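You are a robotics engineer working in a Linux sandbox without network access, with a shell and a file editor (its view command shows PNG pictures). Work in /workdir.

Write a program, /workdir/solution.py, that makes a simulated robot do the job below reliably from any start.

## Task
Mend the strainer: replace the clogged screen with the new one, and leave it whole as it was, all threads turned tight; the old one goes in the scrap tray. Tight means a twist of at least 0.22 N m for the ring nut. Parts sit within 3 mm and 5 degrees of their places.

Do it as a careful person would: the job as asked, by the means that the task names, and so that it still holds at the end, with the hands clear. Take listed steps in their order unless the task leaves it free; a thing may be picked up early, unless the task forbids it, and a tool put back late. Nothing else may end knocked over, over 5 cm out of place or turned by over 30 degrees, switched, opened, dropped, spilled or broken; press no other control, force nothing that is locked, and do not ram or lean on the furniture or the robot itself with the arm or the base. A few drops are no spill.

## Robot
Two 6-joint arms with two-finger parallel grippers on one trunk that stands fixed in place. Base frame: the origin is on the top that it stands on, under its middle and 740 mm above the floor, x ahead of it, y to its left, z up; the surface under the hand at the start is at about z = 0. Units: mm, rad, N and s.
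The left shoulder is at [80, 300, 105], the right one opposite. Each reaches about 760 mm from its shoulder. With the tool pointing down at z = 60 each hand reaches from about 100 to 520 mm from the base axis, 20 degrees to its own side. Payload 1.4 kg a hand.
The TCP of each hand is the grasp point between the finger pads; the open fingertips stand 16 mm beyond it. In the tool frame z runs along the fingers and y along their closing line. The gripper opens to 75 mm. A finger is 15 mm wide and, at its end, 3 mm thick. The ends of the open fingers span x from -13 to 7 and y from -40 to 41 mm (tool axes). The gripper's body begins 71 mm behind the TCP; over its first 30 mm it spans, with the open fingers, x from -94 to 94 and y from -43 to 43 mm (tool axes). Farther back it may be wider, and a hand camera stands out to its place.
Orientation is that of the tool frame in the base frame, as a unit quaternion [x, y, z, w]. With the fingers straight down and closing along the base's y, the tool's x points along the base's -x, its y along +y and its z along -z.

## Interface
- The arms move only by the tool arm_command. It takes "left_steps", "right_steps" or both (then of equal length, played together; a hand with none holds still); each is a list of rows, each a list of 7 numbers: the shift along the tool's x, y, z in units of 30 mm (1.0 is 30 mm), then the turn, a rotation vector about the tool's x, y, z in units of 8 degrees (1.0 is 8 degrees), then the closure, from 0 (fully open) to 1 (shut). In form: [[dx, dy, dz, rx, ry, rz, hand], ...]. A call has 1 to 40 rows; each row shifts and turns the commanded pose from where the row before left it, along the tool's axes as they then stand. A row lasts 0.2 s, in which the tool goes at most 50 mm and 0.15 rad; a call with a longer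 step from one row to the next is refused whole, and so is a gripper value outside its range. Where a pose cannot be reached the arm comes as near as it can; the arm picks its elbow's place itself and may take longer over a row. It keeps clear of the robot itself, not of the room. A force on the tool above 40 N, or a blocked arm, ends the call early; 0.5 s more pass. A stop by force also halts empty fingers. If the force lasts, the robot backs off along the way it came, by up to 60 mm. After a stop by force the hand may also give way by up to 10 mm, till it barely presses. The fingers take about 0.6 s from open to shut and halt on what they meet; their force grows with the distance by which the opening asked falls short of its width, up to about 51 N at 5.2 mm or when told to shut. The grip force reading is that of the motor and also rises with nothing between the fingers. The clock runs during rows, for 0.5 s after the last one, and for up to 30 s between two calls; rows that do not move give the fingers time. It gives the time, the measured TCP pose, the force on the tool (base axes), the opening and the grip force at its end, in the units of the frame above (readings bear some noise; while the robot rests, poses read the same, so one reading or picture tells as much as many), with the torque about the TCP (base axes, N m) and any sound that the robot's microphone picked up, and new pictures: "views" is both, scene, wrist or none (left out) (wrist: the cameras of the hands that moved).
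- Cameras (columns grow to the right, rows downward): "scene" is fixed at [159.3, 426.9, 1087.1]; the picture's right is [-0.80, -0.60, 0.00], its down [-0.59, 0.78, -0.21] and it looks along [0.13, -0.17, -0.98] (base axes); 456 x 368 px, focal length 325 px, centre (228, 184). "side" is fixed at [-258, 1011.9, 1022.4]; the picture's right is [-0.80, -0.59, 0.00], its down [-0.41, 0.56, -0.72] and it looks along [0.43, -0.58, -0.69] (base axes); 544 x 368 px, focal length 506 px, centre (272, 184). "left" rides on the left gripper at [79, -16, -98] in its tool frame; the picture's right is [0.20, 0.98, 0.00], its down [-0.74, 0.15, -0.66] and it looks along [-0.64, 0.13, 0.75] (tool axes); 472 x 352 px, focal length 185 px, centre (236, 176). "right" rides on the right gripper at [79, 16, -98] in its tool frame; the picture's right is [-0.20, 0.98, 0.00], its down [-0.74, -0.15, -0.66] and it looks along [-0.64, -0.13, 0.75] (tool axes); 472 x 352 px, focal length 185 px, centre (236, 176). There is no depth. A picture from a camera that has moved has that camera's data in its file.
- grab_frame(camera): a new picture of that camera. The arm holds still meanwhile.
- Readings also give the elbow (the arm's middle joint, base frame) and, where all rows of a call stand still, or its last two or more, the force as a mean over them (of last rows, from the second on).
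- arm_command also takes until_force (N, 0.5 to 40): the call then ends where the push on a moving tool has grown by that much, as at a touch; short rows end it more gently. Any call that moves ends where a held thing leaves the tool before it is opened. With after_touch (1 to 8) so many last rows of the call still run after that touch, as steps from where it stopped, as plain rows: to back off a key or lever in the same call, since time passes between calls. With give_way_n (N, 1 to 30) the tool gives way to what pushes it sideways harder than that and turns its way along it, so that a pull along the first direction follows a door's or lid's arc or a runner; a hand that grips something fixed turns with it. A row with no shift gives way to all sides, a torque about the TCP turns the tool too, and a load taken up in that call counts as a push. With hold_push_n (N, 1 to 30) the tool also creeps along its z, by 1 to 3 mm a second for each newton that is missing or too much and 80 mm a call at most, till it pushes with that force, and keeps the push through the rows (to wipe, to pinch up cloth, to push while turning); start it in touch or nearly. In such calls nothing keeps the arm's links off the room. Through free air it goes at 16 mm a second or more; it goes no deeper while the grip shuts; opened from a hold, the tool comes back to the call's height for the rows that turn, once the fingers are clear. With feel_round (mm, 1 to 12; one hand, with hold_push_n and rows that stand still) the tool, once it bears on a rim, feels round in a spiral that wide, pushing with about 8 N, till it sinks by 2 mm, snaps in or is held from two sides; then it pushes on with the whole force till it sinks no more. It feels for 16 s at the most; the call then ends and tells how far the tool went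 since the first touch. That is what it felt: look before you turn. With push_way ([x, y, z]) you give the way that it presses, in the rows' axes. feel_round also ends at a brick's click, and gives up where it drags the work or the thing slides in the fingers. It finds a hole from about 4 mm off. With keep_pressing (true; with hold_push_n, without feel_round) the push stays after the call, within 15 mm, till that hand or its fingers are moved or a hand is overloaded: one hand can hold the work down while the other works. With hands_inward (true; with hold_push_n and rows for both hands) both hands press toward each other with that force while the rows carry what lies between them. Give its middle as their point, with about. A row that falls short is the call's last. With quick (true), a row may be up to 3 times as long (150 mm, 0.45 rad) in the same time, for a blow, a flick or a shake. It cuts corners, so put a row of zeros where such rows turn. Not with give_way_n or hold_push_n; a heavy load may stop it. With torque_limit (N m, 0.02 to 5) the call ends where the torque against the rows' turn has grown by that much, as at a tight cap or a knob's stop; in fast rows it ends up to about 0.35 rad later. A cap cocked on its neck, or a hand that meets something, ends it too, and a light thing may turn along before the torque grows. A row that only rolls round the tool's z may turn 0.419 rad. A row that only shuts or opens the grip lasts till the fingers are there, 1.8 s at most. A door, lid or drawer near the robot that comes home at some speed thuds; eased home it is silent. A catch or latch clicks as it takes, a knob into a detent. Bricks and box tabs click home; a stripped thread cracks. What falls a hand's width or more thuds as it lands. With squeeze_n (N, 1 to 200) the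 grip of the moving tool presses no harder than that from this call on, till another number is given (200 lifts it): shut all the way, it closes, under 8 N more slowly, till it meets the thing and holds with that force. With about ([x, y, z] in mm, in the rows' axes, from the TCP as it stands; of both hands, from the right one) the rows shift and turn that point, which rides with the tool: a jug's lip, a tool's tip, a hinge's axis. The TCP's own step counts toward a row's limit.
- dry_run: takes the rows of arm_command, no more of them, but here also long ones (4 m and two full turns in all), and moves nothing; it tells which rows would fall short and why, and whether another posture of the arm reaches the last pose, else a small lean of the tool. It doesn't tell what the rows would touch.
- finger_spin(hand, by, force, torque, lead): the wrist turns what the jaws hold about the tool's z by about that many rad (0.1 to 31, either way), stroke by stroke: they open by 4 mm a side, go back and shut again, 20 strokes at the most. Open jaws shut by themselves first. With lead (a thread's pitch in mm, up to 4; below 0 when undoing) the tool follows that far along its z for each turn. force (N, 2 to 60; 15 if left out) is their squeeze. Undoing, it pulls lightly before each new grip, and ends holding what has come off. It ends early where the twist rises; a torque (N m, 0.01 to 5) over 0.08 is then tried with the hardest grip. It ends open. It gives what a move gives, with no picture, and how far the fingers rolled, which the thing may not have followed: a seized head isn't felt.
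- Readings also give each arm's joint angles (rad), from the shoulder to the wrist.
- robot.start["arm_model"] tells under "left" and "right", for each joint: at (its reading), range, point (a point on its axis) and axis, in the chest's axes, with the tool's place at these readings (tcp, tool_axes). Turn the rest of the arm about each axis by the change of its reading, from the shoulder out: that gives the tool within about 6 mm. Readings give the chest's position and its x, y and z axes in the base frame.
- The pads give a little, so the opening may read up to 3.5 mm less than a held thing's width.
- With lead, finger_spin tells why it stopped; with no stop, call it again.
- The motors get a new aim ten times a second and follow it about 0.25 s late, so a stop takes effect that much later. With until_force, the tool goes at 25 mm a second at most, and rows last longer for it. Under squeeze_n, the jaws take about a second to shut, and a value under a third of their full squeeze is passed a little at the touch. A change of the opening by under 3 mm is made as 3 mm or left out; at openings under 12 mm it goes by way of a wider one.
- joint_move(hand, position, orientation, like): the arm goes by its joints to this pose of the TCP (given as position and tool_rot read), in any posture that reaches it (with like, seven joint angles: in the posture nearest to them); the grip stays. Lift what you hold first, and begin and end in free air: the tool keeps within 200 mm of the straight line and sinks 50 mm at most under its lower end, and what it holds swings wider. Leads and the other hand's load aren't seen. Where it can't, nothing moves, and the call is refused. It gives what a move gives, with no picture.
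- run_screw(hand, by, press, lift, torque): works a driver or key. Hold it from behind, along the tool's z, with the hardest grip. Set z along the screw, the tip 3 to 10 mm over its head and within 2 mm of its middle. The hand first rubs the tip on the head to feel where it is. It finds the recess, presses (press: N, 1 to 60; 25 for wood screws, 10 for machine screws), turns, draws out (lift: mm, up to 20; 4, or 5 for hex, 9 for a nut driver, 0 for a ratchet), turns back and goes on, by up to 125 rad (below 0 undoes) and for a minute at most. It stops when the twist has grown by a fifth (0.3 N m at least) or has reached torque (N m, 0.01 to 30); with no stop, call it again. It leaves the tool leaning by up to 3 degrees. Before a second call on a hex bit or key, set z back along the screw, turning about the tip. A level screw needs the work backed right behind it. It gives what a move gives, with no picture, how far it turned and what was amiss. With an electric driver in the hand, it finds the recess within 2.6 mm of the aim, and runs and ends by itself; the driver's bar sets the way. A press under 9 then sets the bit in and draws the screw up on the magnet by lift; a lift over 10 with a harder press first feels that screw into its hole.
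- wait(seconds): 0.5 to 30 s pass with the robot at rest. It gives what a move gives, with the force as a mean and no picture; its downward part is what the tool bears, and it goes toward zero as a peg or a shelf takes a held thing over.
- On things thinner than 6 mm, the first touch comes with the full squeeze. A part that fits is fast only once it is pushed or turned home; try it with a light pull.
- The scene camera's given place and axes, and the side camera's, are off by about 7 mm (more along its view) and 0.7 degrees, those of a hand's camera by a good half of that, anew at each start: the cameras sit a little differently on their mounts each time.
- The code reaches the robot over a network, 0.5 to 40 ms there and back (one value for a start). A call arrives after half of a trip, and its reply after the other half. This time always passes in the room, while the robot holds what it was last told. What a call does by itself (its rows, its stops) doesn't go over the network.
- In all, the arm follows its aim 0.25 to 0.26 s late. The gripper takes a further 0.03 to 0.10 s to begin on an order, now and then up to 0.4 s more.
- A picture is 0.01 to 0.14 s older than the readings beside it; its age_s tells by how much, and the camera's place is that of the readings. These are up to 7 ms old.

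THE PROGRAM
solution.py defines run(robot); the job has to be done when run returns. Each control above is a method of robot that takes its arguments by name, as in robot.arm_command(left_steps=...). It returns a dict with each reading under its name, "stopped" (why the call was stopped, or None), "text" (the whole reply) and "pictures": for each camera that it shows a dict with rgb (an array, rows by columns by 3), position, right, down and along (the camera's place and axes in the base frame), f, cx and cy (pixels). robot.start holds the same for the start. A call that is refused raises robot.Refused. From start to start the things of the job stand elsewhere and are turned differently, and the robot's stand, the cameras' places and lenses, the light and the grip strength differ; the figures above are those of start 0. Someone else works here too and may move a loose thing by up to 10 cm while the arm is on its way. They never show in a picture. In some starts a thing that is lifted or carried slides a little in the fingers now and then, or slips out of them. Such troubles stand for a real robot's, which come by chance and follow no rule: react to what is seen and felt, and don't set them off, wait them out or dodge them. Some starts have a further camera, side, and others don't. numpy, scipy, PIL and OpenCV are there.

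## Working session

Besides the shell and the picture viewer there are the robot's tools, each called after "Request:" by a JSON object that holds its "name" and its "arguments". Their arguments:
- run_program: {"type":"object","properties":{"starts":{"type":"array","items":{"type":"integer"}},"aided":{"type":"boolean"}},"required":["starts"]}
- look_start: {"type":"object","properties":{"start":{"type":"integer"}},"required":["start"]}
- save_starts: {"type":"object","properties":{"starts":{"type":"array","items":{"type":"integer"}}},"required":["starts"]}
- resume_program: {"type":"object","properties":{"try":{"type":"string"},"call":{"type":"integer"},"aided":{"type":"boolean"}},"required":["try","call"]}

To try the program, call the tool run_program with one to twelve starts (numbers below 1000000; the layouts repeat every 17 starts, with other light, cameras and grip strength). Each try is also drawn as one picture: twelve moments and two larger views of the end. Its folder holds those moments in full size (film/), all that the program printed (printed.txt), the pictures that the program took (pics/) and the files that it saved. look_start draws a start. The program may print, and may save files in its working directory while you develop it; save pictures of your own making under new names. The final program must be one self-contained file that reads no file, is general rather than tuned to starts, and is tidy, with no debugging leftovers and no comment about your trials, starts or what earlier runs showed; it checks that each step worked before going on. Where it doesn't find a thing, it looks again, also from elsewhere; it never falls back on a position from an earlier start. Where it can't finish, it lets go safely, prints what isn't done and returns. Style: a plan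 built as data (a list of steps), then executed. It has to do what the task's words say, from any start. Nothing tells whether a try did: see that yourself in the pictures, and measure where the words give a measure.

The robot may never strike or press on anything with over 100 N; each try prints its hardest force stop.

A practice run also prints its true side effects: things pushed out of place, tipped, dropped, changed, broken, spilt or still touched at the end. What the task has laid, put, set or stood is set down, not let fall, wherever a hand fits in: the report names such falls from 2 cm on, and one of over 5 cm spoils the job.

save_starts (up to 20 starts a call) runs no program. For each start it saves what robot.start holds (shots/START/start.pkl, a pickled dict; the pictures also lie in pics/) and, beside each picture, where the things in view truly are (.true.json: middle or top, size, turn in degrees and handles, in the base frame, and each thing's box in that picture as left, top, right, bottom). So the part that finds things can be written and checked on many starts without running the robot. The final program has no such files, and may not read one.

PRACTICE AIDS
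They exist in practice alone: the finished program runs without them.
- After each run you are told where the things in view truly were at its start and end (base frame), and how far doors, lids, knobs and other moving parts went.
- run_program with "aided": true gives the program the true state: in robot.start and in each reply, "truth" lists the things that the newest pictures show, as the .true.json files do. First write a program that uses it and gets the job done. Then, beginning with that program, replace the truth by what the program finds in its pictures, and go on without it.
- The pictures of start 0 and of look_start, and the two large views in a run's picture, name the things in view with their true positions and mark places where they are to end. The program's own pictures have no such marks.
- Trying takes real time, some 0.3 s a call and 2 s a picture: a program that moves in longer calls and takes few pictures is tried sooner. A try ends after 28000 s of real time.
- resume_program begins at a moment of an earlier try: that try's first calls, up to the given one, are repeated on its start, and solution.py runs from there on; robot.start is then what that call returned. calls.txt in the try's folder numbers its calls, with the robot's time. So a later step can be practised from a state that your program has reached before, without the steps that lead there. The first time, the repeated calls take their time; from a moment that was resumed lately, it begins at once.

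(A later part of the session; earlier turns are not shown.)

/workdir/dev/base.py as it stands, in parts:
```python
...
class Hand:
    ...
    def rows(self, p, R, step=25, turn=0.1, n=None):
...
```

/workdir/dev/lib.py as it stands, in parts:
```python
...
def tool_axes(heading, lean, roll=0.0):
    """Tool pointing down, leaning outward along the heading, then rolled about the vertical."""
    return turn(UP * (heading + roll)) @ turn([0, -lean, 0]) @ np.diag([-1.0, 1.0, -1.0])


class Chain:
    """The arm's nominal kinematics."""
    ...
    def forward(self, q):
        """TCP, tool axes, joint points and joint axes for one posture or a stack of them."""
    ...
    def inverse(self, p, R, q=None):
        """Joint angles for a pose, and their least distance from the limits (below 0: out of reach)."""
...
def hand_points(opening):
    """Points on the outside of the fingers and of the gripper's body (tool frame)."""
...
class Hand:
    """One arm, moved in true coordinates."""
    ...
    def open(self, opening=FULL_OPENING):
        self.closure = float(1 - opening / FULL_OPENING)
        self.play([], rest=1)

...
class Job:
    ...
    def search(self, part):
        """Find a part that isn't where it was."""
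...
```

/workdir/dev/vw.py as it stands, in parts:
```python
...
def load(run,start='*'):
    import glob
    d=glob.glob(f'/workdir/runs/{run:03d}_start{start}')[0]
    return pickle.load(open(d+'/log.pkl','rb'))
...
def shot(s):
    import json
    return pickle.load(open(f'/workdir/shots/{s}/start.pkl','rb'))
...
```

Request:
{"name": "run_program", "arguments": {"starts": [0,1,3,5,6,8,9,13], "aided": true}}

```text
start 0: the program ran to its end; ended at 365 s after 220 calls; force stops 0; side effects: none; picture: runs/013_start0/film.png
truly, at the start (base frame, mm): screen middle [351.0, 609.0, 39.0], turned 78.0 degrees; strainer bowl middle [300.0, 350.0, 93.0], turned -90.0 degrees; ring nut middle [300.0, 350.0, 62.0], turned -90.0 degrees; clogged screen middle [300.0, 350.0, 83.0], turned -90.0 degrees; scrap tray top [300.0, 80.0, 4.0], turned -90.0 degrees; leaflet middle [524.0, 349.0, 133.0], turned -89.0 degrees; scrap tray middle [300.0, 80.0, 20.0], turned -90.0 degrees
truly, at the end (base frame, mm): screen middle [300.0, 350.0, 83.0], turned 44.0 degrees; strainer bowl middle [300.0, 350.0, 93.0], turned -91.0 degrees; ring nut middle [300.0, 350.0, 62.0], turned -79.0 degrees; clogged screen middle [331.0, 50.0, 43.0], turned -146.0 degrees; scrap tray top [300.0, 80.0, 4.0], turned -90.0 degrees
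The strainer is mended.

start 1: the program ran to its end; ended at 372 s after 223 calls; force stops 0; side effects: none; picture: runs/013_start1/film.png
truly, at the start (base frame, mm): screen middle [258.0, 465.0, 39.0], turned -41.0 degrees; strainer bowl middle [300.0, 350.0, 93.0], turned -90.0 degrees; ring nut middle [300.0, 350.0, 62.0], turned -90.0 degrees; clogged screen middle [300.0, 350.0, 83.0], turned -90.0 degrees; scrap tray top [300.0, 80.0, 4.0], turned -90.0 degrees; leaflet middle [572.0, 245.0, 133.0], turned -81.0 degrees; scrap tray middle [300.0, 80.0, 20.0], turned -90.0 degrees
truly, at the end (base frame, mm): screen middle [299.0, 350.0, 83.0], turned -118.0 degrees; strainer bowl middle [300.0, 350.0, 93.0], turned -90.0 degrees; ring nut middle [300.0, 350.0, 62.0], turned -81.0 degrees; clogged screen middle [303.0, 81.0, 43.0], turned -147.0 degrees; scrap tray top [300.0, 80.0, 4.0], turned -90.0 degrees
The strainer is mended.

start 3: the program ran to its end; ended at 372 s after 214 calls; force stops 0; side effects: none; picture: runs/013_start3/film.png
truly, at the start (base frame, mm): screen middle [365.0, 133.0, 39.0], turned 100.0 degrees; strainer bowl middle [300.0, 100.0, 93.0], turned -90.0 degrees; ring nut middle [300.0, 100.0, 62.0], turned -90.0 degrees; clogged screen middle [300.0, 100.0, 83.0], turned -90.0 degrees; scrap tray top [300.0, -170.0, 4.0], turned -90.0 degrees; scrap tray middle [300.0, -170.0, 20.0], turned -90.0 degrees; leaflet middle [551.0, 41.0, 133.0], turned -88.0 degrees
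truly, at the end (base frame, mm): screen middle [300.0, 100.0, 83.0], turned 66.0 degrees; strainer bowl middle [300.0, 100.0, 93.0], turned -89.0 degrees; ring nut middle [300.0, 100.0, 62.0], turned -88.0 degrees; clogged screen middle [294.0, -133.0, 43.0], turned -113.0 degrees; scrap tray top [300.0, -170.0, 4.0], turned -90.0 degrees
The strainer is mended.

start 5: the program ran to its end; ended at 376 s after 216 calls; force stops 0; side effects: none; picture: runs/013_start5/film.png
truly, at the start (base frame, mm): screen middle [228.0, 156.0, 39.0], turned 127.0 degrees; strainer bowl middle [350.0, 50.0, 93.0], turned -90.0 degrees; ring nut middle [350.0, 50.0, 62.0], turned -90.0 degrees; clogged screen middle [350.0, 50.0, 83.0], turned -90.0 degrees; scrap tray top [350.0, -220.0, 4.0], turned -90.0 degrees; scrap tray middle [350.0, -220.0, 20.0], turned -90.0 degrees; leaflet middle [578.0, 77.0, 133.0], turned -82.0 degrees
truly, at the end (base frame, mm): screen middle [351.0, 50.0, 83.0], turned 125.0 degrees; strainer bowl middle [351.0, 50.0, 93.0], turned -89.0 degrees; ring nut middle [350.0, 50.0, 62.0], turned -78.0 degrees; clogged screen middle [350.0, -183.0, 43.0], turned -108.0 degrees; scrap tray top [350.0, -220.0, 4.0], turned -90.0 degrees
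The strainer is mended.

start 6: the program ran to its end; ended at 381 s after 220 calls; force stops 0; side effects: none; picture: runs/013_start6/film.png
truly, at the start (base frame, mm): screen middle [302.0, 438.0, 39.0], turned 49.0 degrees; strainer bowl middle [250.0, 300.0, 93.0], turned -90.0 degrees; ring nut middle [250.0, 300.0, 62.0], turned -90.0 degrees; clogged screen middle [250.0, 300.0, 83.0], turned -90.0 degrees; scrap tray top [250.0, 30.0, 4.0], turned -90.0 degrees; leaflet middle [482.0, 403.0, 133.0], turned -101.0 degrees; scrap tray middle [250.0, 30.0, 20.0], turned -90.0 degrees
truly, at the end (base frame, mm): screen middle [250.0, 301.0, 83.0], turned 17.0 degrees; strainer bowl middle [250.0, 300.0, 93.0], turned -90.0 degrees; ring nut middle [250.0, 300.0, 62.0], turned -81.0 degrees; clogged screen middle [258.0, 30.0, 43.0], turned -145.0 degrees; scrap tray top [250.0, 30.0, 4.0], turned -90.0 degrees
The strainer is mended.

start 8: the program ran to its end; ended at 383 s after 220 calls; force stops 0; side effects: none; picture: runs/013_start8/film.png
truly, at the start (base frame, mm): screen middle [375.0, 291.0, 39.0], turned -64.0 degrees; strainer bowl middle [354.0, 71.0, 93.0], turned -135.0 degrees; ring nut middle [354.0, 71.0, 62.0], turned -135.0 degrees; clogged screen middle [354.0, 71.0, 83.0], turned -135.0 degrees; scrap tray top [163.0, -120.0, 4.0], turned -135.0 degrees; scrap tray middle [163.0, -120.0, 20.0], turned -135.0 degrees; leaflet middle [507.0, -135.0, 133.0], turned -148.0 degrees
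truly, at the end (base frame, mm): screen middle [353.0, 71.0, 83.0], turned -101.0 degrees; strainer bowl middle [354.0, 71.0, 93.0], turned -133.0 degrees; ring nut middle [354.0, 71.0, 62.0], turned -125.0 degrees; clogged screen middle [165.0, -101.0, 43.0], turned -178.0 degrees; scrap tray top [163.0, -120.0, 4.0], turned -135.0 degrees; scrap tray middle [163.0, -120.0, 20.0], turned -135.0 degrees
The strainer is mended.

start 9: the program ran to its end; ended at 203 s after 126 calls; force stops 0; side effects: none; picture: runs/013_start9/film.png
truly, at the start (base frame, mm): screen middle [101.0, 146.0, 39.0], turned -59.0 degrees; strainer bowl middle [300.0, 100.0, 93.0], turned -90.0 degrees; ring nut middle [300.0, 100.0, 62.0], turned -90.0 degrees; clogged screen middle [300.0, 100.0, 83.0], turned -90.0 degrees; scrap tray top [300.0, -170.0, 4.0], turned -90.0 degrees; scrap tray middle [300.0, -170.0, 20.0], turned -90.0 degrees; leaflet middle [526.0, 62.0, 133.0], turned -91.0 degrees
truly, at the end (base frame, mm): screen middle [101.0, 146.0, 39.0], turned -59.0 degrees; strainer bowl middle [167.0, 3.0, 35.0], turned -119.0 degrees; ring nut middle [167.0, 3.0, 10.0], turned -79.0 degrees; clogged screen middle [293.0, -136.0, 43.0], turned -112.0 degrees; scrap tray top [300.0, -170.0, 4.0], turned -90.0 degrees; scrap tray middle [300.0, -170.0, 20.0], turned -90.0 degrees; leaflet middle [526.0, 62.0, 133.0], turned -91.0 degrees
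fit the new screen: the arm fell short
fit the new screen: the arm fell short
fit the new screen: the arm fell short
fit the new screen: the arm fell short
Not done: fit the new screen; put the bowl and its nut back; turn the ring nut tight; take the hand away

start 13: the program ran to its end; ended at 210 s after 134 calls; force stops 0; side effects: none; picture: runs/013_start13/film.png
truly, at the start (base frame, mm): screen middle [216.0, 383.0, 39.0], turned -86.0 degrees; strainer bowl middle [200.0, 200.0, 93.0], turned -90.0 degrees; ring nut middle [200.0, 200.0, 62.0], turned -90.0 degrees; clogged screen middle [200.0, 200.0, 83.0], turned -90.0 degrees; scrap tray top [200.0, -70.0, 4.0], turned -90.0 degrees; leaflet middle [450.0, 302.0, 133.0], turned -95.0 degrees; scrap tray middle [200.0, -70.0, 20.0], turned -90.0 degrees
truly, at the end (base frame, mm): screen middle [216.0, 383.0, 39.0], turned -86.0 degrees; strainer bowl middle [69.0, 122.0, 35.0], turned -138.0 degrees; ring nut middle [70.0, 122.0, 10.0], turned -88.0 degrees; clogged screen middle [198.0, -61.0, 43.0], turned -120.0 degrees; scrap tray top [200.0, -70.0, 4.0], turned -90.0 degrees; leaflet middle [450.0, 302.0, 133.0], turned -95.0 degrees
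fit the new screen: the arm fell short
fit the new screen: the arm fell short
fit the new screen: the arm fell short
fit the new screen: the arm fell short
Not done: fit the new screen; put the bowl and its nut back; turn the ring nut tight; take the hand away
```

```bash
cd /workdir; for s in 9 13; do grep -n -A22 "> bring new screen" runs/013_start$s/log.txt | head -30 | cut -c1-330; done; grep -h "F \[" runs/013_start*/log.txt | grep -v "gap [0-9.]* *$" | cut -c1-20,90-400 | sort | uniq -c | head -30
```

```text
205:> bring new screen strainer
206- > keep_track
207-  106 look scene scre[101, 146, 39] y-59 t0 stra[167, 3, 35] y-119 t0 ring[167, 3, 10] y-79 t0 clog[293, -136, 43] y-112 t0 scra[300, -170, 20] y-90 t0
208- > pick_up new screen [303.9 104.7  44. ]
209-  > choose_grip new screen [104.  146.5   0. ] [303.9 104.7  44. ]
210-  < choose_grip (0.35,0) 
211-  > travel [104.  146.5 134. ] R
212-   107 t190 n17 P [104.2 141.9 133.3] lag [ 0.3 -4.6 -0.8] F [1.4, -0.3, 1.5] Tz -0.04 gap 54.8 
213-  > spot new screen
214-   108 look left scre[101, 146, 39] y-59 t0 stra[167, 3, 35] y-119 t0 ring[167, 3, 10] y-79 t0 clog[293, -136, 43] y-112 t0 scra[300, -170, 20] y-90 t0
215-     part [107.7 146.5   0.9] [-0.3  0.5 57.3] (79,0.76)
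216-     part [107.7 146.5   0.9] [-0.3  0.5 57.3] (80,0.77)
217-  < spot True {new screen:table[107.7 146.5   0.9][ 0.   0.  57.3]}
218-  109 t191 n3 P [105.9 143.2 106.9] lag [-1.4 -3.3  5. ] F [-0.4, -1.7, 1.5] Tz 0.03 gap 54.8  left hand out of reach, approached as far as the arm can: row 2 (row 2: the arm would meet the robot's body; short by 6.0 mm and 0.0 rad)
219-  ! Trouble the arm fell short
220- ! Trouble the arm fell short
221-> recover
222- > withdraw
223-  110 t192 n1 P [105.8 143.2 106.8] lag [-0.1  0.   0. ] F [-0.2, -0.7, 0.8] Tz 0.0 gap 74.8 
224-  111 t192 n2 P [106.  143.3 116.9] lag [ 0.2  0.2 -3.1] F [-0.2, 1.2, -2.8] Tz 0.01 gap 74.8 
225:> bring new screen strainer
226- > keep_track
227-  112 look scene scre[101, 146, 39] y-59 t0 stra[167, 3, 35] y-119 t0 ring[167, 3, 10] y-79 t0 clog[293, -136, 43] y-112 t0 scra[300, -170, 20] y-90 t0
228- > pick_up new screen [303.9 104.7  44. ]
229-  > choose_grip new screen [107.7 146.5   0. ] [303.9 104.7  44. ]
230-  < choose_grip (0.35,0) 
231-  > travel [107.7 146.5 134. ] R
232-   113 t194 n4 P [108.5 146.4 131.6] lag [ 0.8 -0.  -2.4] F [-0.5, -0.5, -1.4] Tz -0.01 gap 74.8 
233-  > spot new screen
234-   114 look left scre[101, 146, 39] y-59 t0 stra[167, 3, 35] y-119 t0 ring[167, 3, 10] y-79 t0 clog[293, -136, 43] y-112 t0 scra[300, -170, 20] y-90 t0
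205:> bring new screen strainer
206- > keep_track
207-  106 look scene scre[216, 383, 39] y-86 t0 stra[69, 122, 35] y-138 t0 ring[70, 122, 10] y-88 t0 clog[198, -61, 43] y-120 t0 scra[200, -70, 20] y-90 t0
208- > pick_up new screen [195.7 186.6  44. ]
209-  > choose_grip new screen [211.9 375.3   0. ] [195.7 186.6  44. ]
210-  < choose_grip (0.35,0) 
211-  > travel [211.9 375.3 134. ] R
212-   107 t191 n22 P [211.8 375.6 132.6] lag [ 0.   0.3 -1.2] F [0.4, -1.1, -0.5] Tz 0.01 gap 54.7 
213-  > spot new screen
214-   108 look left scre[216, 383, 39] y-86 t0 stra[69, 122, 35] y-138 t0 ring[70, 122, 10] y-88 t0 clog[198, -61, 43] y-120 t0
215-     part [211.  371.2   2. ] [ 0.1 -0.9 57.3] (76,0.73)
216-     part [211.  371.2   2. ] [ 0.1 -0.9 57.3] (76,0.73)
217-  < spot True {new screen:table[211.  371.2   2. ][ 0.   0.  57.3]}
218-  109 t192 n3 P [211.3 374.4 102.7] lag [ 0.3  3.2 -0.3] F [0.1, 1.8, 2.0] Tz 0.0 gap 54.7 
219-  > spot new screen
220-   110 look left scre[216, 383, 39] y-86 t0 stra[69, 122, 35] y-138 t0 ring[70, 122, 10] y-88 t0 clog[198, -61, 43] y-120 t0
221-     part [211.6 370.2   2.2] [ 0.1 -0.9 57.3] (79,0.76)
222-     part [211.6 370.2   2.2] [ 0.1 -0.9 57.3] (79,0.76)
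223-     part [170.2 343.5  -0. ] [-0.  -0.  57.3] (1,0.02)
224-  < spot True {new screen:table[211.6 370.2   2.2][ 0.   0.  57.3]}
225-  111 t193 n3 P [211.6 374.4  90.5] lag [ 0.1  4.4 29.4] F [0.8, 0.1, 1.6] Tz 0.0 gap 54.7  left hand out of reach, approached as far as the arm can: row 1 (row 1: the arm would meet the robot's body; short by 8.0 mm and 0.0 rad)
226-  ! Trouble the arm fell short
227- ! Trouble the arm fell short
--
232:> bring new screen strainer
233- > keep_track
234-  114 look scene scre[216, 383, 39] y-86 t0 stra[69, 122, 35] y-138 t0 ring[70, 122, 10] y-88 t0 clog[198, -61, 43] y-120 t0
235- > pick_up new screen [195.7 186.6  44. ]
236-  > choose_grip new screen [211.6 370.2   0. ] [195.7 186.6  44. ]
237-  < choose_grip (0.35,0) 
      1    77 t153 n2 P [ 6539.5  left hand out of reach, approached as far as the arm can: row 1 (row 1: the arm would meet the robot's body; short by 4.0 mm and 0.0 rad)
      1    78 t154 n2 P [ 6539.5  left hand out of reach, approached as far as the arm can: row 1 (row 1: the arm would meet the robot's body; short by 5.0 mm and 0.0 rad)
      1   109 t191 n3 P [10554.8  left hand out of reach, approached as far as the arm can: row 2 (row 2: the arm would meet the robot's body; short by 6.0 mm and 0.0 rad)
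      1   111 t193 n3 P [2117  left hand out of reach, approached as far as the arm can: row 1 (row 1: the arm would meet the robot's body; short by 8.0 mm and 0.0 rad)
      1   115 t195 n3 P [10874.8  left hand out of reach, approached as far as the arm can: row 2 (row 2: the arm would meet the robot's body; short by 6.0 mm and 0.0 rad)
      1   119 t199 n3 P [214 74.9  left hand out of reach, approached as far as the arm can: row 1 (row 1: the arm would meet the robot's body; short by 9.0 mm and 0.0 rad)
      1   120 t198 n3 P [1078  left hand out of reach, approached as far as the arm can: row 2 (row 2: the arm would meet the robot's body; short by 6.0 mm and 0.0 rad)
      1   125 t202 n3 P [10674.8  left hand out of reach, approached as far as the arm can: row 2 (row 2: the arm would meet the robot's body; short by 10.0 mm and 0.0 rad)
      1   126 t204 n3 P [2104.9  left hand out of reach, approached as far as the arm can: row 1 (row 1: the arm would meet the robot's body; short by 12.0 mm and 0.0 rad)
      1   133 t208 n3 P [2104.9  left hand out of reach, approached as far as the arm can: row 1 (row 1: the arm would meet the robot's body; short by 5.0 mm and 0.0 rad)
      1  205 t357 n19 P [30756.6 stopped in row 19 (left hand): the torque grew by the amount asked; the commanded pose is now the measured one
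      1  207 t360 n19 P [343 57.1 stopped in row 19 (left hand): the torque grew by the amount asked; the commanded pose is now the measured one
      1  209 t350 n19 P [307 56.6 stopped in row 19 (left hand): the torque grew by the amount asked; the commanded pose is now the measured one
      1  210 t366 n19 P [2453 stopped in row 19 (left hand): the torque grew by the amount asked; the commanded pose is now the measured one
      1  211 t367 n19 P [34656.4 stopped in row 19 (left hand): the torque grew by the amount asked; the commanded pose is now the measured one
      1  213 t358 n19 P [2906.7 stopped in row 19 (left hand): the torque grew by the amount asked; the commanded pose is now the measured one
```

View /workdir/runs/013_start13/film.png

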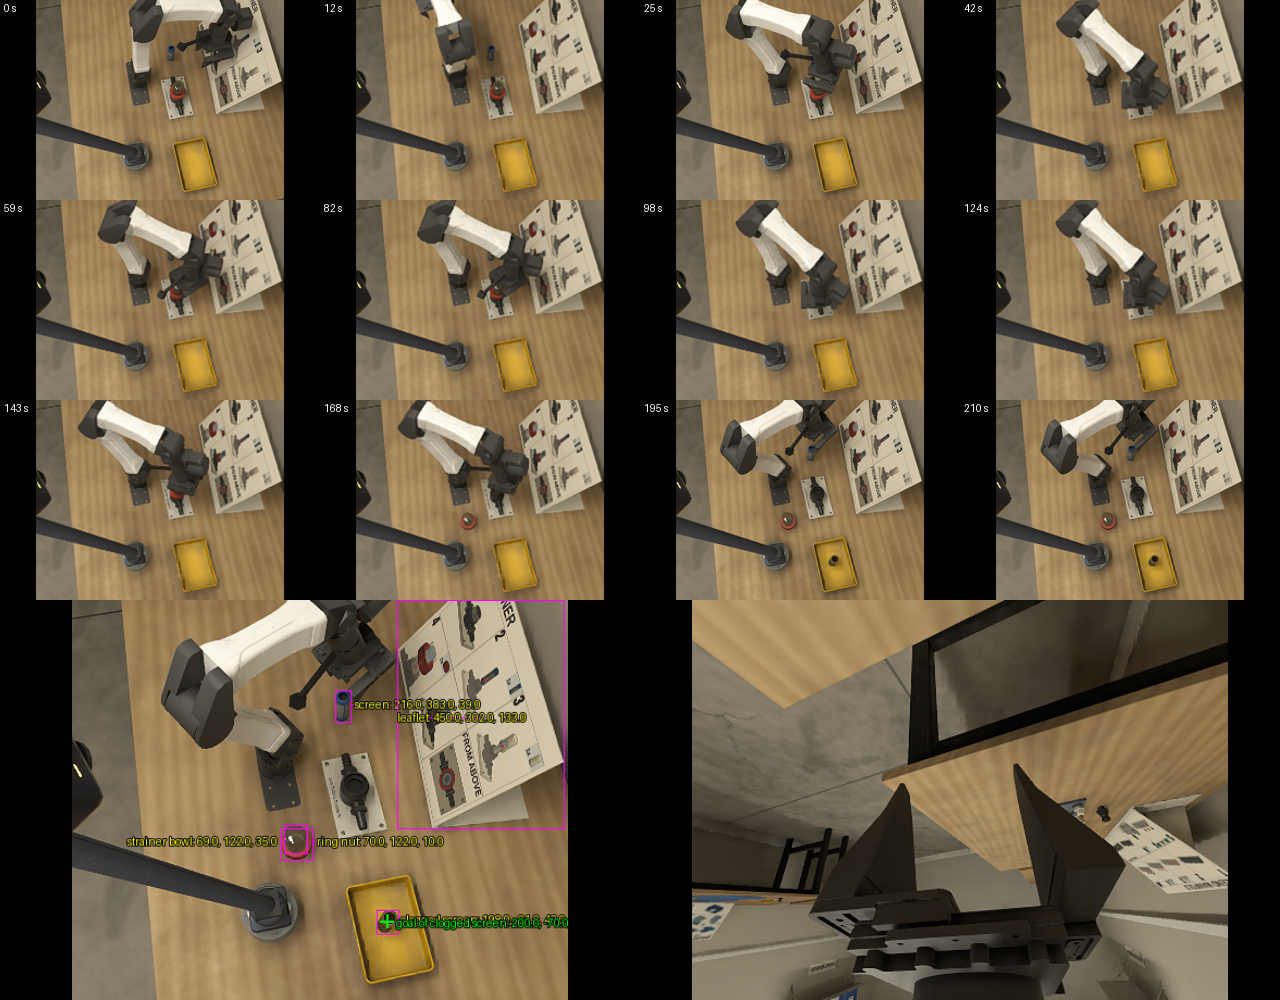

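```bash
cd /workdir; grep -l dry_run dev/*.py runs/*/solution.py; grep -h -m3 "dry" runs/*/calls.txt | cut -c1-300 | head -5; cd dev; cat > x1.py <<'E'

import pickle,re
def run(robot):
    H=Hand(robot,'left')
    def rows_for(aims):
        p0,R0=H.aim_p,H.aim_R; rows=[]
        for p,R in aims:
            rows.append([*(R0.T@(p-p0)/30).tolist(),*(Rotation.from_matrix(R0.T@R).as_rotvec()/np.radians(8)).tolist(),0.0]); p0,R0=p,R
        return rows
    out=[]
    first=True
    for lean in (-0.3,0,0.2,0.35,0.5,0.7):
      for roll in (0,0.6,-0.6,1.2,-1.2):
        for z in (20,60,100,140,190):
            aims=[(H.chain.base+[r,0,z],tool_axes(0,lean,roll)) for r in [300]+list(range(250,40,-10))]
            r=robot.dry_run(left_steps=rows_for(aims))
            out.append((lean,roll,z,r['text']))
            if first or len(out)==76: print({k:v for k,v in r.items() if k!='pictures'}); first=False
    pickle.dump(out,open('dry.pkl','wb'))
E
cat lib.py x1.py > ../solution.py
```

```text
(no output)
```

Request:
{"name": "run_program", "arguments": {"starts": [13], "aided": true}}

```text
start 13: the program ran to its end; ended at 4 s after 150 calls; force stops 0; side effects: none; picture: runs/014_start13/film.png
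truly, at the start (base frame, mm): screen middle [216.0, 383.0, 39.0], turned -86.0 degrees; strainer bowl middle [200.0, 200.0, 93.0], turned -90.0 degrees; ring nut middle [200.0, 200.0, 62.0], turned -90.0 degrees; clogged screen middle [200.0, 200.0, 83.0], turned -90.0 degrees; scrap tray top [200.0, -70.0, 4.0], turned -90.0 degrees; leaflet middle [450.0, 302.0, 133.0], turned -95.0 degrees; scrap tray middle [200.0, -70.0, 20.0], turned -90.0 degrees
truly, at the end (base frame, mm): screen middle [216.0, 383.0, 39.0], turned -86.0 degrees; strainer bowl middle [200.0, 200.0, 93.0], turned -90.0 degrees; ring nut middle [200.0, 200.0, 62.0], turned -90.0 degrees; clogged screen middle [200.0, 200.0, 83.0], turned -90.0 degrees; scrap tray top [200.0, -70.0, 4.0], turned -90.0 degrees; leaflet middle [450.0, 302.0, 133.0], turned -95.0 degrees; scrap tray middle [200.0, -70.0, 20.0], turned -90.0 degrees
 would fall short': "row 15, 16, 17, 18, 19, 20, 21, 22 (row 15: the arm would meet the robot's body; short by 12.0 mm and 0.0 rad; no clear posture reaches the last pose from here)", 'truth': [{'name': 'screen', 'centre': [216.0, 383.0, 39.0], 'size': [28.0, 28.0, 78.0], 'yaw': -86.0, 'tilt': 0, 'foot_top_z': [0.0, 78.0]}, {'name': 'strainer bowl', 'centre': [200.0, 200.0, 93.0], 'size': [48.0, 48.0, 70.0], 'yaw': -90.0, 'tilt': 0, 'foot_top_z': [58.0, 129.0]}, {'name': 'ring nut', 'centre': [200.0, 200.0, 62.0], 'size': [58.0, 58.0, 20.0], 'yaw': -90.0, 'tilt': 0, 'foot_top_z': [52.0, 72.0]}, {'name': 'clogged screen', 'centre': [200.0, 200.0, 83.0], 'size': [28.0, 28.0, 78.0], 'yaw': -90.0, 'tilt': 0, 'foot_top_z': [44.0, 122.0]}, {'name': 'scrap tray', 'top': [200.0, -70.0, 4.0], 'size': [158.0, 108.0], 'yaw': -90.0}, {'name': 'leaflet', 'centre': [450.0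, 302.0, 133.0], 'size': [420.0, 193.0, 265.0], 'yaw': -95.0, 'tilt': 0, 'foot_top_z': [0.0, 265.0]}, {'name': 'scrap tray', 'centre': [200.0, -70.0, 20.0], 'size': [170.0, 120.0, 40.0], 'yaw': -90.0, 'tilt': 0, 'foot_top_z': [0.0, 40.0]}]}
{'stopped': None, 'text': "left hand would fall short: row 8, 9, 10, 11, 12, 13, 14, 15, 16, 17, 18, 19, 20, 21, 22 (row 8: the arm would meet the robot's body; short by 10.0 mm and 0.0 rad; no clear posture reaches the last pose from here)", 'left hand would fall short': "row 8, 9, 10, 11, 12, 13, 14, 15, 16, 17, 18, 19, 20, 21, 22 (row 8: the arm would meet the robot's body; short by 10.0 mm and 0.0 rad; no clear posture reaches the last pose from here)", 'truth': [{'name': 'screen', 'centre': [216.0, 383.0, 39.0], 'size': [28.0, 28.0, 78.0], 'yaw': -86.0, 'tilt': 0, 'foot_top_z': [0.0, 78.0]}, {'name': 'strainer bowl', 'centre': [200.0, 200.0, 93.0], 'size': [48.0, 48.0, 70.0], 'yaw': -90.0, 'tilt': 0, 'foot_top_z': [58.0, 129.0]}, {'name': 'ring nut', 'centre': [200.0, 200.0, 62.0], 'size': [58.0, 58.0, 20.0], 'yaw': -90.0, 'tilt': 0, 'foot_top_z': [52.0, 72.0]}, {'name': 'clogged screen', 'centre': [200.0, 200.0, 83.0], 'size': [28.0, 28.0, 78.0], 'yaw': -90.0, 'tilt': 0, 'foot_top_z': [44.0, 122.0]}, {'name': 'scrap tray', 'top': [200.0, -70.0, 4.0], 'size': [158.0, 108.0], 'yaw': -90.0}, {'name': 'leaflet', 'centre': [450.0, 302.0, 133.0], 'size': [420.0, 193.0, 265.0], 'yaw': -95.0, 'tilt': 0, 'foot_top_z': [0.0, 265.0]}, {'name': 'scrap tray', 'centre': [200.0, -70.0, 20.0], 'size': [170.0, 120.0, 40.0], 'yaw': -90.0, 'tilt': 0, 'foot_top_z': [0.0, 40.0]}]}
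```

```bash
cd /workdir; python - <<'E'
import pickle,re,collections
o=pickle.load(open('runs/014_start13/dry.pkl','rb'))
rs=[300]+list(range(250,40,-10))
T=collections.defaultdict(list)
for lean,roll,z,t in o:
    m=re.search(r'row (\d+)[^(]*\(row \d+: ([^;]*);',t)
    if not m: T[lean,roll].append('  -  '); continue
    why=m.group(2)
    T[lean,roll].append('%3d%s '%(rs[int(m.group(1))-1],'b' if 'body' in why else 'j' if 'joint' in why else 'o' ))
for k,v in T.items(): print(k,*v,sep='\t')
print(set(re.search(r'\(row \d+: ([^;]*);',t[3]).group(1) for t in o if '(row' in t[3]))
print([t for t in o if '(row' not in t[3]][:1])
E
```

```text
(-0.3, 0)	120b 	100b 	300j 	300j 	300j 
(-0.3, 0.6)	 70b 	 70b 	 80b 	300j 	300j 
(-0.3, -0.6)	120b 	100b 	 90b 	300j 	300j 
(-0.3, 1.2)	100b 	110b 	100b 	140j 	300j 
(-0.3, -1.2)	100b 	110b 	100b 	140j 	300j 
(0, 0)	160b 	140b 	100b 	 80j 	300j 
(0, 0.6)	 80b 	 80b 	 80b 	 80j 	300j 
(0, -0.6)	140b 	120b 	 80b 	 80j 	300j 
(0, 1.2)	120b 	120b 	100b 	100j 	300j 
(0, -1.2)	120b 	120b 	100b 	100j 	300j 
(0.2, 0)	180b 	160b 	120b 	 60j 	120j 
(0.2, 0.6)	100b 	 90b 	 80b 	 70j 	140j 
(0.2, -0.6)	150b 	130b 	 80b 	 70j 	140j 
(0.2, 1.2)	120b 	120b 	110b 	100b 	200j 
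(0.2, -1.2)	120b 	120b 	110b 	100b 	200j 
(0.35, 0)	190b 	190b 	150b 	 70b 	 90j 
(0.35, 0.6)	100b 	100b 	 80b 	 60j 	110j 
(0.35, -0.6)	150b 	140b 	100b 	 70b 	110j 
(0.35, 1.2)	130b 	130b 	110b 	100j 	190j 
(0.35, -1.2)	120b 	130b 	110b 	100j 	190j 
(0.5, 0)	200b 	200b 	180b 	 90b 	 70j 
(0.5, 0.6)	110b 	110b 	 80b 	 80j 	100j 
(0.5, -0.6)	140b 	150b 	110b 	 70j 	100j 
(0.5, 1.2)	130b 	130b 	110b 	120j 	190j 
(0.5, -1.2)	120b 	130b 	110b 	120j 	190j 
(0.7, 0)	180b 	210b 	210b 	160b 	  -  
(0.7, 0.6)	150b 	120b 	100b 	100j 	120j 
(0.7, -0.6)	170b 	150b 	150b 	100j 	120j 
(0.7, 1.2)	120b 	130b 	120b 	150j 	210j 
(0.7, -1.2)	120b 	130b 	120b 	150j 	210j 
{"the arm would meet the robot's body", 'joint 4 at its end (1 is at the shoulder)'}
[(0.7, 0, 190, 'every row is in reach')]
```

```bash
cd /workdir/dev; cat > x1fit.py <<'E'
import pickle,re,numpy as np
from lib import *
from scipy.optimize import differential_evolution
import vw
np.set_printoptions(suppress=True,precision=1,linewidth=200)
o=pickle.load(open('../runs/014_start13/dry.pkl','rb'))
ch=Chain(vw.shot(13),'left'); print(ch.points, ch.axes, ch.tcp)
rs=[300]+list(range(250,40,-10))
for lean,roll,z,t in o:
    m=re.search(r'row (\d+)[^(]*\(row \d+: ([^;]*);',t)
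    if m and 'body' in m.group(2) and lean>=0:
        r=rs[int(m.group(1))-1]+5
        R=tool_axes(0,lean,roll); P=np.array([r,0,z])
        q,_=ch.inverse(P+ch.base,R)
        c=P+R@[79,-16,-98]
        _,_,pts,_=ch.forward(q)
        sh,el=pts[1]-ch.base,pts[2]-ch.base
        X=P+hand_points(75)@R.T
        print(lean,roll,z,r,'cam',c,'rad %.0f'%np.hypot(*c[:2]),'elbow',el,'minhand %.0f'%np.hypot(X[:,0],X[:,1]).min())
E
python x1fit.py
```

```text
[[ 59.9 300.1  64.3]
 [ 79.9 299.9 105.2]
 [ 98.6 299.7 368.6]
 [350.8 297.6 368.5]
 [389.6 297.3 294.2]
 [349.8 297.4 259.2]] [[ 0.  0. -1.]
 [ 0.  1.  0.]
 [ 0.  1.  0.]
 [ 0.  1.  0.]
 [ 1. -0. -0.]
 [ 0.  0.  1.]] [304.7 296.7 128.6]
0 0 20 165 cam [ 86. -16. 118.] rad 87 elbow [-19.9  -0.1 366.2] minhand 71
0 0 60 145 cam [ 66. -16. 158.] rad 68 elbow [-56.6  -0.1 357.9] minhand 51
0 0 100 105 cam [ 26. -16. 198.] rad 31 elbow [-103.2   -0.1  338.8] minhand 11
0 0.6 20 85 cam [ 28.8 -57.8 118. ] rad 65 elbow [-116.2  -23.9  330. ] minhand 7
0 0.6 60 85 cam [ 28.8 -57.8 158. ] rad 65 elbow [-124.6  -25.6  324.4] minhand 7
0 0.6 100 85 cam [ 28.8 -57.8 198. ] rad 65 elbow [-125.2  -25.7  324. ] minhand 7
0 -0.6 20 145 cam [ 70.8  31.4 118. ] rad 77 elbow [-48.1   6.5 360.2] minhand 47
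0 -0.6 60 125 cam [ 50.8  31.4 158. ] rad 60 elbow [-83.5  12.8 347.7] minhand 29
0 -0.6 100 85 cam [ 10.8  31.4 198. ] rad 33 elbow [-125.3   25.5  324. ] minhand 7
0 1.2 20 125 cam [111.3 -79.4 118. ] rad 137 elbow [-87.2 -25.4 344.9] minhand 60
0 1.2 60 125 cam [111.3 -79.4 158. ] rad 137 elbow [-98.3 -28.7 339.2] minhand 60
0 1.2 100 105 cam [ 91.3 -79.4 198. ] rad 121 elbow [-117.5  -39.9  326.5] minhand 41
0 -1.2 20 125 cam [ 81.5  67.8 118. ] rad 106 elbow [-87.2  25.3 344.9] minhand 60
0 -1.2 60 125 cam [ 81.5  67.8 158. ] rad 106 elbow [-98.4  28.5 339.2] minhand 60
0 -1.2 100 105 cam [ 61.5  67.8 198. ] rad 92 elbow [-117.6   39.7  326.5] minhand 41
0.2 0 20 185 cam [ 88.1 -16.  100.4] rad 90 elbow [-53.4  -0.1 358.9] minhand 79
0.2 0 60 165 cam [ 68.1 -16.  140.4] rad 70 elbow [-88.4  -0.1 346. ] minhand 59
0.2 0 100 125 cam [ 28.1 -16.  180.4] rad 32 elbow [-130.8   -0.1  321.9] minhand 19
0.2 0.6 20 105 cam [ 34.1 -67.9 100.4] rad 76 elbow [-147.1   -7.5  309.5] minhand 16
0.2 0.6 60 95 cam [ 24.1 -67.9 140.4] rad 72 elbow [-161.    -9.   297.2] minhand 14
0.2 0.6 100 85 cam [ 14.1 -67.9 180.4] rad 69 elbow [-165.7  -10.2  292.7] minhand 5
0.2 -0.6 20 155 cam [ 66.   41.5 100.4] rad 78 elbow [-87.6   2.9 346.3] minhand 50
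0.2 -0.6 60 135 cam [ 46.   41.5 140.4] rad 62 elbow [-120.     4.6  329. ] minhand 34
0.2 -0.6 100 85 cam [ -4.   41.5 180.4] rad 42 elbow [-165.7    9.9  292.7] minhand 5
0.2 1.2 20 125 cam [104.8 -96.1 100.4] rad 142 elbow [-121.4   -8.9  328. ] minhand 56
0.2 1.2 60 125 cam [104.8 -96.1 140.4] rad 142 elbow [-128.6   -9.4  323.2] minhand 56
0.2 1.2 100 115 cam [ 94.8 -96.1 180.4] rad 135 elbow [-137.6  -11.   316.7] minhand 46
0.2 1.2 140 105 cam [ 84.8 -96.1 220.4] rad 128 elbow [-139.3  -12.1  315.4] minhand 36
0.2 -1.2 20 125 cam [ 75.   84.5 100.4] rad 113 elbow [-121.4    8.7  328. ] minhand 56
0.2 -1.2 60 125 cam [ 75.   84.5 140.4] rad 113 elbow [-128.6    9.2  323.2] minhand 56
0.2 -1.2 100 115 cam [ 65.   84.5 180.4] rad 107 elbow [-137.6   10.7  316.8] minhand 46
0.2 -1.2 140 105 cam [ 55.   84.5 220.4] rad 101 elbow [-139.3   11.9  315.4] minhand 36
0.35 0 20 195 cam [ 87.2 -16.   85. ] rad 89 elbow [-82.6  -0.1 348.5] minhand 82
0.35 0 60 195 cam [ 87.2 -16.  125. ] rad 89 elbow [-94.8  -0.1 343. ] minhand 82
0.35 0 100 155 cam [ 47.2 -16.  165. ] rad 50 elbow [-137.2   -0.1  317.4] minhand 42
0.35 0 140 75 cam [-32.8 -16.  205. ] rad 37 elbow [-190.2   -0.2  265.1] minhand 38
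0.35 0.6 20 105 cam [ 25.1 -74.1  85. ] rad 78 elbow [-178.4   17.1  278.6] minhand 18
0.35 0.6 60 105 cam [ 25.1 -74.1 125. ] rad 78 elbow [-177.8   17.1  279.2] minhand 18
0.35 0.6 100 85 cam [  5.1 -74.1 165. ] rad 74 elbow [-186.5   22.9  268. ] minhand 9
0.35 -0.6 20 155 cam [57.  47.7 85. ] rad 74 elbow [-121.4   -7.7  328. ] minhand 47
0.35 -0.6 60 145 cam [ 47.   47.7 125. ] rad 67 elbow [-139.6   -9.5  315.3] minhand 40
0.35 -0.6 100 105 cam [  7.   47.7 165. ] rad 48 elbow [-172.3  -16.8  285.3] minhand 18
0.35 -0.6 140 75 cam [-23.   47.7 205. ] rad 53 elbow [-181.8  -26.3  273.2] minhand 2
0.35 1.2 20 135 cam [ 110.8 -106.3   85. ] rad 154 elbow [-120.    13.5  328.6] minhand 63
0.35 1.2 60 135 cam [ 110.8 -106.3  125. ] rad 154 elbow [-127.4   14.4  323.7] minhand 63
0.35 1.2 100 115 cam [  90.8 -106.3  165. ] rad 140 elbow [-144.6   19.3  310.7] minhand 43
0.35 -1.2 20 125 cam [71.  94.7 85. ] rad 118 elbow [-131.3  -16.3  320.9] minhand 53
0.35 -1.2 60 135 cam [ 81.   94.7 125. ] rad 125 elbow [-127.4  -14.6  323.8] minhand 63
0.35 -1.2 100 115 cam [ 61.   94.7 165. ] rad 113 elbow [-144.5  -19.5  310.7] minhand 43
0.5 0 20 205 cam [ 88.7 -16.   68.1] rad 90 elbow [-109.7   -0.1  335.2] minhand 88
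0.5 0 60 205 cam [ 88.7 -16.  108.1] rad 90 elbow [-121.2   -0.1  328.4] minhand 88
0.5 0 100 185 cam [ 68.7 -16.  148.1] rad 71 elbow [-143.1   -0.1  312.9] minhand 68
0.5 0 140 95 cam [-21.3 -16.  188.1] rad 27 elbow [-201.6   -0.2  248.7] minhand 22
0.5 0.6 20 115 cam [ 28.  -78.9  68.1] rad 84 elbow [-184.7   52.9  262.4] minhand 23
0.5 0.6 60 115 cam [ 28.  -78.9 108.1] rad 84 elbow [-182.9   52.3  265. ] minhand 23
0.5 0.6 100 85 cam [ -2.  -78.9 148.1] rad 79 elbow [-182.5   83.   250.5] minhand 6
0.5 -0.6 20 145 cam [40.  52.5 68.1] rad 66 elbow [-158.1  -33.2  296.9] minhand 39
0.5 -0.6 60 155 cam [ 50.   52.5 108.1] rad 72 elbow [-152.6  -29.4  302.6] minhand 46
0.5 -0.6 100 115 cam [ 10.   52.5 148.1] rad 53 elbow [-176.8  -50.9  272.9] minhand 23
0.5 1.2 20 135 cam [ 107.8 -114.2   68.1] rad 157 elbow [-113.4   36.2  329.7] minhand 61
0.5 1.2 60 135 cam [ 107.8 -114.2  108.1] rad 157 elbow [-121.5   38.7  324.2] minhand 61
0.5 1.2 100 115 cam [  87.8 -114.2  148.1] rad 144 elbow [-134.1   51.3  312.5] minhand 41
0.5 -1.2 20 125 cam [ 67.9 102.6  68.1] rad 123 elbow [-122.   -42.6  323. ] minhand 51
0.5 -1.2 60 135 cam [ 77.9 102.6 108.1] rad 129 elbow [-121.4  -38.9  324.2] minhand 61
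0.5 -1.2 100 115 cam [ 57.9 102.6 148.1] rad 118 elbow [-134.   -51.5  312.5] minhand 41
0.7 0 20 185 cam [ 61.4 -16.   44.1] rad 63 elbow [-185.3   -0.1  271.3] minhand 67
0.7 0 60 215 cam [ 91.4 -16.   84.1] rad 93 elbow [-156.7   -0.1  301.5] minhand 97
0.7 0 100 215 cam [ 91.4 -16.  124.1] rad 93 elbow [-158.1   -0.1  300.2] minhand 97
0.7 0 140 165 cam [ 41.4 -16.  164.1] rad 44 elbow [-192.    -0.1  262.7] minhand 47
0.7 0.6 20 155 cam [ 62.1 -83.   44.1] rad 104 elbow [-161.3   70.9  281.9] minhand 46
0.7 0.6 60 125 cam [ 32.1 -83.   84.1] rad 89 elbow [-165.4  106.7  256. ] minhand 28
0.7 0.6 100 105 cam [ 12.1 -83.  124.1] rad 84 elbow [-142.3  133.2  258.6] minhand 16
0.7 -0.6 20 175 cam [64.  56.6 44.1] rad 85 elbow [-146.4  -53.3  302.2] minhand 62
0.7 -0.6 60 155 cam [44.  56.6 84.1] rad 72 elbow [-163.9  -72.3  278.6] minhand 46
0.7 -0.6 100 155 cam [ 44.   56.6 124.1] rad 72 elbow [-160.9  -71.   282.3] minhand 46
0.7 1.2 20 125 cam [  95.1 -121.    44.1] rad 154 elbow [-82.5  57.4 340.2] minhand 50
0.7 1.2 60 135 cam [ 105.1 -121.    84.1] rad 160 elbow [-91.   57.4 336.4] minhand 60
0.7 1.2 100 125 cam [  95.1 -121.   124.1] rad 154 elbow [-96.8  67.3 330.4] minhand 50
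0.7 -1.2 20 125 cam [ 65.3 109.4  44.1] rad 127 elbow [-82.4 -57.5 340.2] minhand 50
0.7 -1.2 60 135 cam [ 75.3 109.4  84.1] rad 133 elbow [-90.8 -57.6 336.4] minhand 60
0.7 -1.2 100 125 cam [ 65.3 109.4 124.1] rad 127 elbow [-96.6 -67.5 330.4] minhand 50
```

```bash
cd /workdir; for s in 0 1 3 5 6 8; do echo "== $s"; grep -E "< (survey|tray_place|measure_hold|close_on|lower|release|keep_track|spot|snug|nut_top|choose)|Trouble" runs/013_start$s/log.txt | sed 's/^ *< //; s/None //; s/\[ 0\.   0\.  57\.3\]//g' | cut -c1-110 | tr '\n' ';' | tr -s ' ' | cut -c1-1900; echo; done
```

```text
== 0
survey {bowl:strainer[306.3 350.2 58. ],clogged screen:strainer[306.3 350.2 44. ],new screen:table[361.3 611;nut_top 72.25 ;choose_grip (0.35,0) ;close_on {bowl:hand[18.3 0. 47.4][-19.8 -0. -53.8]};measure_hold {bowl:hand[18. 0.5 46.4][-18.7 0. -54.2]};lower 1.04 ;release {bowl:table[236.1 531. 0. ]};tray_place [309.7 78.4 4. ] ;choose_grip (0.35,0) ;close_on {clogged screen:hand[19.6 -0. 55.1][-19.8 0. -53.7]};tray_place [309.7 78.4 4. ] ;tray_place [337.7 50.4 4. ] ;lower 9.61 ;release {clogged screen:tray[339.2 48.8 0. ]};choose_grip (0.35,0) ;spot True {new screen:table[355.9 611.5 2.4]};spot True {new screen:table[356. 611.5 2.9]};spot True {new screen:table[356.6 611.1 3. ]};close_on {new screen:hand[21.9 -0. 57.8][-20. 0. -53.7]};measure_hold {new screen:hand[21.6 -0.5 57.5][-20.1 0.1 -53.6]};measure_hold {new screen:hand[21.9 -0.4 57.5][-20.5 0.2 -53.5]};lower 43.78 ;release {new screen:strainer[306.3 350.2 44. ]};choose_grip (0.35,0) ;spot True {bowl:table[235.8 530.8 0.4]};spot True {bowl:table[235.7 530.6 0.5]};spot True {bowl:table[236.3 530.3 1. ]};close_on {bowl:hand[17.2 -0. 46.7][-19.4 0. -53.9]};measure_hold {bowl:hand[17.6 0.3 46.1][-19. 0.1 -54. ]};measure_hold {bowl:hand[18.3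 0.2 45.3][-19.8 0. -53.8]};lower 59.75 ;release {bowl:strainer[306.3 350.2 58. ]};nut_top 80.01 ;snug True ;nut_top 72.20 ;

== 1
survey {bowl:strainer[287.3 353.6 58. ],clogged screen:strainer[287.3 353.6 44. ],new screen:table[246.1 470;nut_top 72.19 ;choose_grip (0.35,0) ;close_on {bowl:hand[17.5 0. 47.8][-19.3 -0. -53.9]};measure_hold {bowl:hand[16.7 -0.3 47.7][-18.2 -0.2 -54.3]};lower -0.40 ;release {bowl:table[177.5 573.9 -0. ]};tray_place [292.3 82.6 4. ] ;choose_grip (0.35,0) ;close_on {clogged screen:hand[19.6 -0. 54.7][-19.7 -0. -53.8]};tray_place [292.3 82.6 4. ] ;lower 9.82 ;release {clogged screen:tray[293.4 81.9 0. ]};choose_grip (0.35,0.80) ;spot True {new screen:table[242.4 470.1 -1.2]};spot True {new screen:table[243. 469.1 -0.9]};spot True {new screen:table[244.2 467.8 -1. ]};close_on {new screen:hand[19.6 -0. 54.4][-19.6 -0. -53.9]};measure_hold {new screen:hand[20.5 -0.4 54.5][-20.6 0.2 -53.4]};measure_hold {new screen:hand[20.5 -0.3 54.5][-20.8 0.1 -53.4]};lower 43.23 ;release {new screen:strainer[287.3 353.6 44. ]};choose_grip (0.35,0) ;spot True {bowl:table[171.6 574.4 0. ]};spot True {bowl:table[171.7 574.1 -0. ]};spot True {bowl:table[173.1 573.5 0.3]};close_on {bowl:hand[17.3 0. 46.9][-19.7 -0. -53.8]};measure_hold {bowl:hand[17.4 -0.7 46.9][-19.1 -0.1 -54. ]};measure_hold {bowl:hand[18.2 -0.7 45.9][-20. -0.1 -53.7]};lower 59.17 ;release {bowl:strainer[287.3 353.6 58. ]};nut_top 79.79 ;snug True ;nut_top 72.16 ;

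== 3
survey {bowl:strainer[308.8 105.8 58. ],clogged screen:strainer[308.8 105.8 44. ],new screen:table[377.3 141;nut_top 72.07 ;choose_grip (0.35,0) ;close_on {bowl:hand[16.5 -0. 48. ][-19.5 0. -53.9]};measure_hold {bowl:hand[15.7 -0.5 48.3][-17.8 -0.2 -54.4]};lower 1.81 ;release {bowl:table[178.7 35.2 0. ]};tray_place [ 299.2 -130.2 4. ] ;choose_grip (0.35,0) ;close_on {clogged screen:hand[20.1 0. 54.5][-19.6 0. -53.8]};tray_place [ 299.2 -130.2 4. ] ;lower 8.63 ;release {clogged screen:tray[ 299.3 -129.9 0. ]};choose_grip (0.35,0.40) ;spot True {new screen:table[375.2 139.7 0.9]};spot True {new screen:table[374.7 138.7 0.5]};spot True {new screen:table[375.1 138.9 0.1]};close_on {new screen:hand[18.7 0. 55.4][-19.5 0. -53.9]};measure_hold {new screen:hand[20.2 -0.5 55.1][-20.5 0.2 -53.5]};measure_hold {new screen:hand[20.2 -0.6 54.9][-20.3 0.2 -53.6]};lower 44.31 ;release {new screen:strainer[308.8 105.8 44. ]};choose_grip (0.35,0) ;spot True {bowl:table[180.7 34.6 0.8]};spot True {bowl:table[181.4 35. 0.9]};spot True {bowl:table[181.1 35.8 1.7]};close_on {bowl:hand[16. 0. 47.][-19.3 0. -53.9]};measure_hold {bowl:hand[15.7 -0.5 47. ][-18.4 0. -54.3]};measure_hold {bowl:hand[16.6 -0.5 45.8][-19.1 0.1 -54. ]};lower 58.84 ;release {bowl:strainer[308.8 105.8 58. ]};nut_top 79.78 ;snug True ;nut_top 72.41 ;

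== 5
survey {bowl:strainer[345. 65.4 58. ],clogged screen:strainer[345. 65.4 44. ],new screen:table[224.6 169;nut_top 72.38 ;choose_grip (0.35,0) ;close_on {bowl:hand[16.7 0. 46.5][-19.5 -0. -53.9]};measure_hold {bowl:hand[15.4 -0.4 45.7][-18.2 0.1 -54.3]};lower 2.05 ;release {bowl:table[205.3 24.3 0. ]};tray_place [ 338.9 -169.2 4. ] ;choose_grip (0.55,0) ;close_on {clogged screen:hand[28.9 -0. 49.1][-29.6 -0. -49. ]};tray_place [ 338.9 -169.2 4. ] ;lower 6.16 ;release {clogged screen:tray[ 339.5 -170.6 0. ]};choose_grip (0.35,0) ;spot True {new screen:table[224.4 171.9 0.2]};spot True {new screen:table[224.4 171.8 -0.1]};spot True {new screen:table[223.9 170.5 -0.3]};close_on {new screen:hand[19.4 0. 54.7][-19.5 -0. -53.9]};measure_hold {new screen:hand[20.3 0.2 54. ][-20.3 -0.1 -53.6]};measure_hold {new screen:hand[20.1 0.2 53.9][-20.2 0. -53.6]};lower 44.21 ;release {new screen:strainer[345. 65.4 44. ]};choose_grip (0.35,0) ;spot True {bowl:table[205.3 27.1 0.9]};spot True {bowl:table[205.7 27.9 1.2]};spot True {bowl:table[205.4 28. 1.5]};close_on {bowl:hand[17.6 -0. 46.5][-19.7 -0. -53.8]};measure_hold {bowl:hand[16.8 0.2 46.7][-18.8 0.1 -54.1]};measure_hold {bowl:hand[17.5 0.2 45.9][-19.7 0.2 -53.8]};lower 59.71 ;release {bowl:strainer[345. 65.4 58. ]};nut_top 79.99 ;snug True ;nut_top 72.23 ;

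== 6
survey {bowl:strainer[245. 305.6 58. ],clogged screen:strainer[245. 305.6 44. ],new screen:table[297. 450;nut_top 72.22 ;choose_grip (0.35,0) ;close_on {bowl:hand[17.4 -0. 46.4][-19.7 0. -53.8]};measure_hold {bowl:hand[16.9 -0.5 44.8][-19. -0.1 -54.1]};lower 1.85 ;release {bowl:table[175.6 486.6 0. ]};tray_place [253.5 33.9 4. ] ;choose_grip (0.35,0) ;close_on {clogged screen:hand[20.2 -0. 54.4][-19.7 0. -53.8]};tray_place [253.5 33.9 4. ] ;lower 7.45 ;release {clogged screen:tray[254.1 32.1 0. ]};choose_grip (0.35,0) ;spot True {new screen:table[294.3 443.6 1.1]};spot True {new screen:table[295.2 442.3 1.2]};spot True {new screen:table[295.4 442.4 0.2]};close_on {new screen:hand[19.5 -0. 54.4][-19.6 -0. -53.8]};measure_hold {new screen:hand[19.3 0.1 54.1][-19.8 0. -53.8]};measure_hold {new screen:hand[19.3 0.1 54.2][-19.9 0. -53.7]};lower 44.91 ;release {new screen:strainer[245. 305.6 44. ]};choose_grip (0.35,0) ;spot True {bowl:table[172.8 487.5 0.8]};spot True {bowl:table[173. 487.6 1. ]};spot True {bowl:table[173.8 486.4 1.4]};close_on {bowl:hand[16.6 0. 47.2][-19.8 -0. -53.8]};measure_hold {bowl:hand[17.1 -0.3 47.5][-19.4 -0.2 -53.9]};measure_hold {bowl:hand[17.2 -0.2 46.7][-19.2 -0.2 -54. ]};lower 59.55 ;release {bowl:strainer[245. 305.6 58. ]};nut_top 80.15 ;snug True ;nut_top 72.22 ;

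== 8
survey {bowl:strainer[346.3 77. 58. ],clogged screen:strainer[346.3 77. 44. ],new screen:table[368.8 295;nut_top 72.12 ;choose_grip (0.35,0) ;close_on {bowl:hand[16.9 0. 46.9][-19.5 -0. -53.9]};measure_hold {bowl:hand[15.9 0. 45.6][-18.4 0. -54.3]};lower 0.52 ;release {bowl:table[276.8 197. 0. ]};tray_place [162.5 -99.3 4. ] ;choose_grip (0.35,0) ;close_on {clogged screen:hand[20. 0. 55.2][-19.6 -0. -53.8]};tray_place [162.5 -99.3 4. ] ;lower 5.22 ;release {clogged screen:tray[ 162.8 -100.4 0. ]};choose_grip (0.35,0) ;spot True {new screen:table[362.1 298.4 0.6]};spot True {new screen:table[361.9 298. 0.8]};spot True {new screen:table[362. 297.3 0.3]};close_on {new screen:hand[20.2 -0. 53.7][-19.8 -0. -53.7]};measure_hold {new screen:hand[20.3 0.1 53.6][-20.4 0.3 -53.5]};measure_hold {new screen:hand[20.2 0.2 53.7][-20.5 0.3 -53.5]};lower 44.23 ;release {new screen:strainer[346.3 77. 44. ]};choose_grip (0.35,0) ;spot True {bowl:table[275.7 197.6 0.4]};spot True {bowl:table[275.3 197.4 0.5]};spot True {bowl:table[275.2 197. 0.3]};close_on {bowl:hand[17.3 -0. 46.7][-19.6 0. -53.8]};measure_hold {bowl:hand[17. 0.2 46.5][-19.1 -0.1 -54. ]};measure_hold {bowl:hand[17.4 0.1 46. ][-19.5 -0. -53.9]};lower 59.82 ;release {bowl:strainer[346.3 77. 58. ]};nut_top 79.96 ;snug True ;nut_top 72.29 ;
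```

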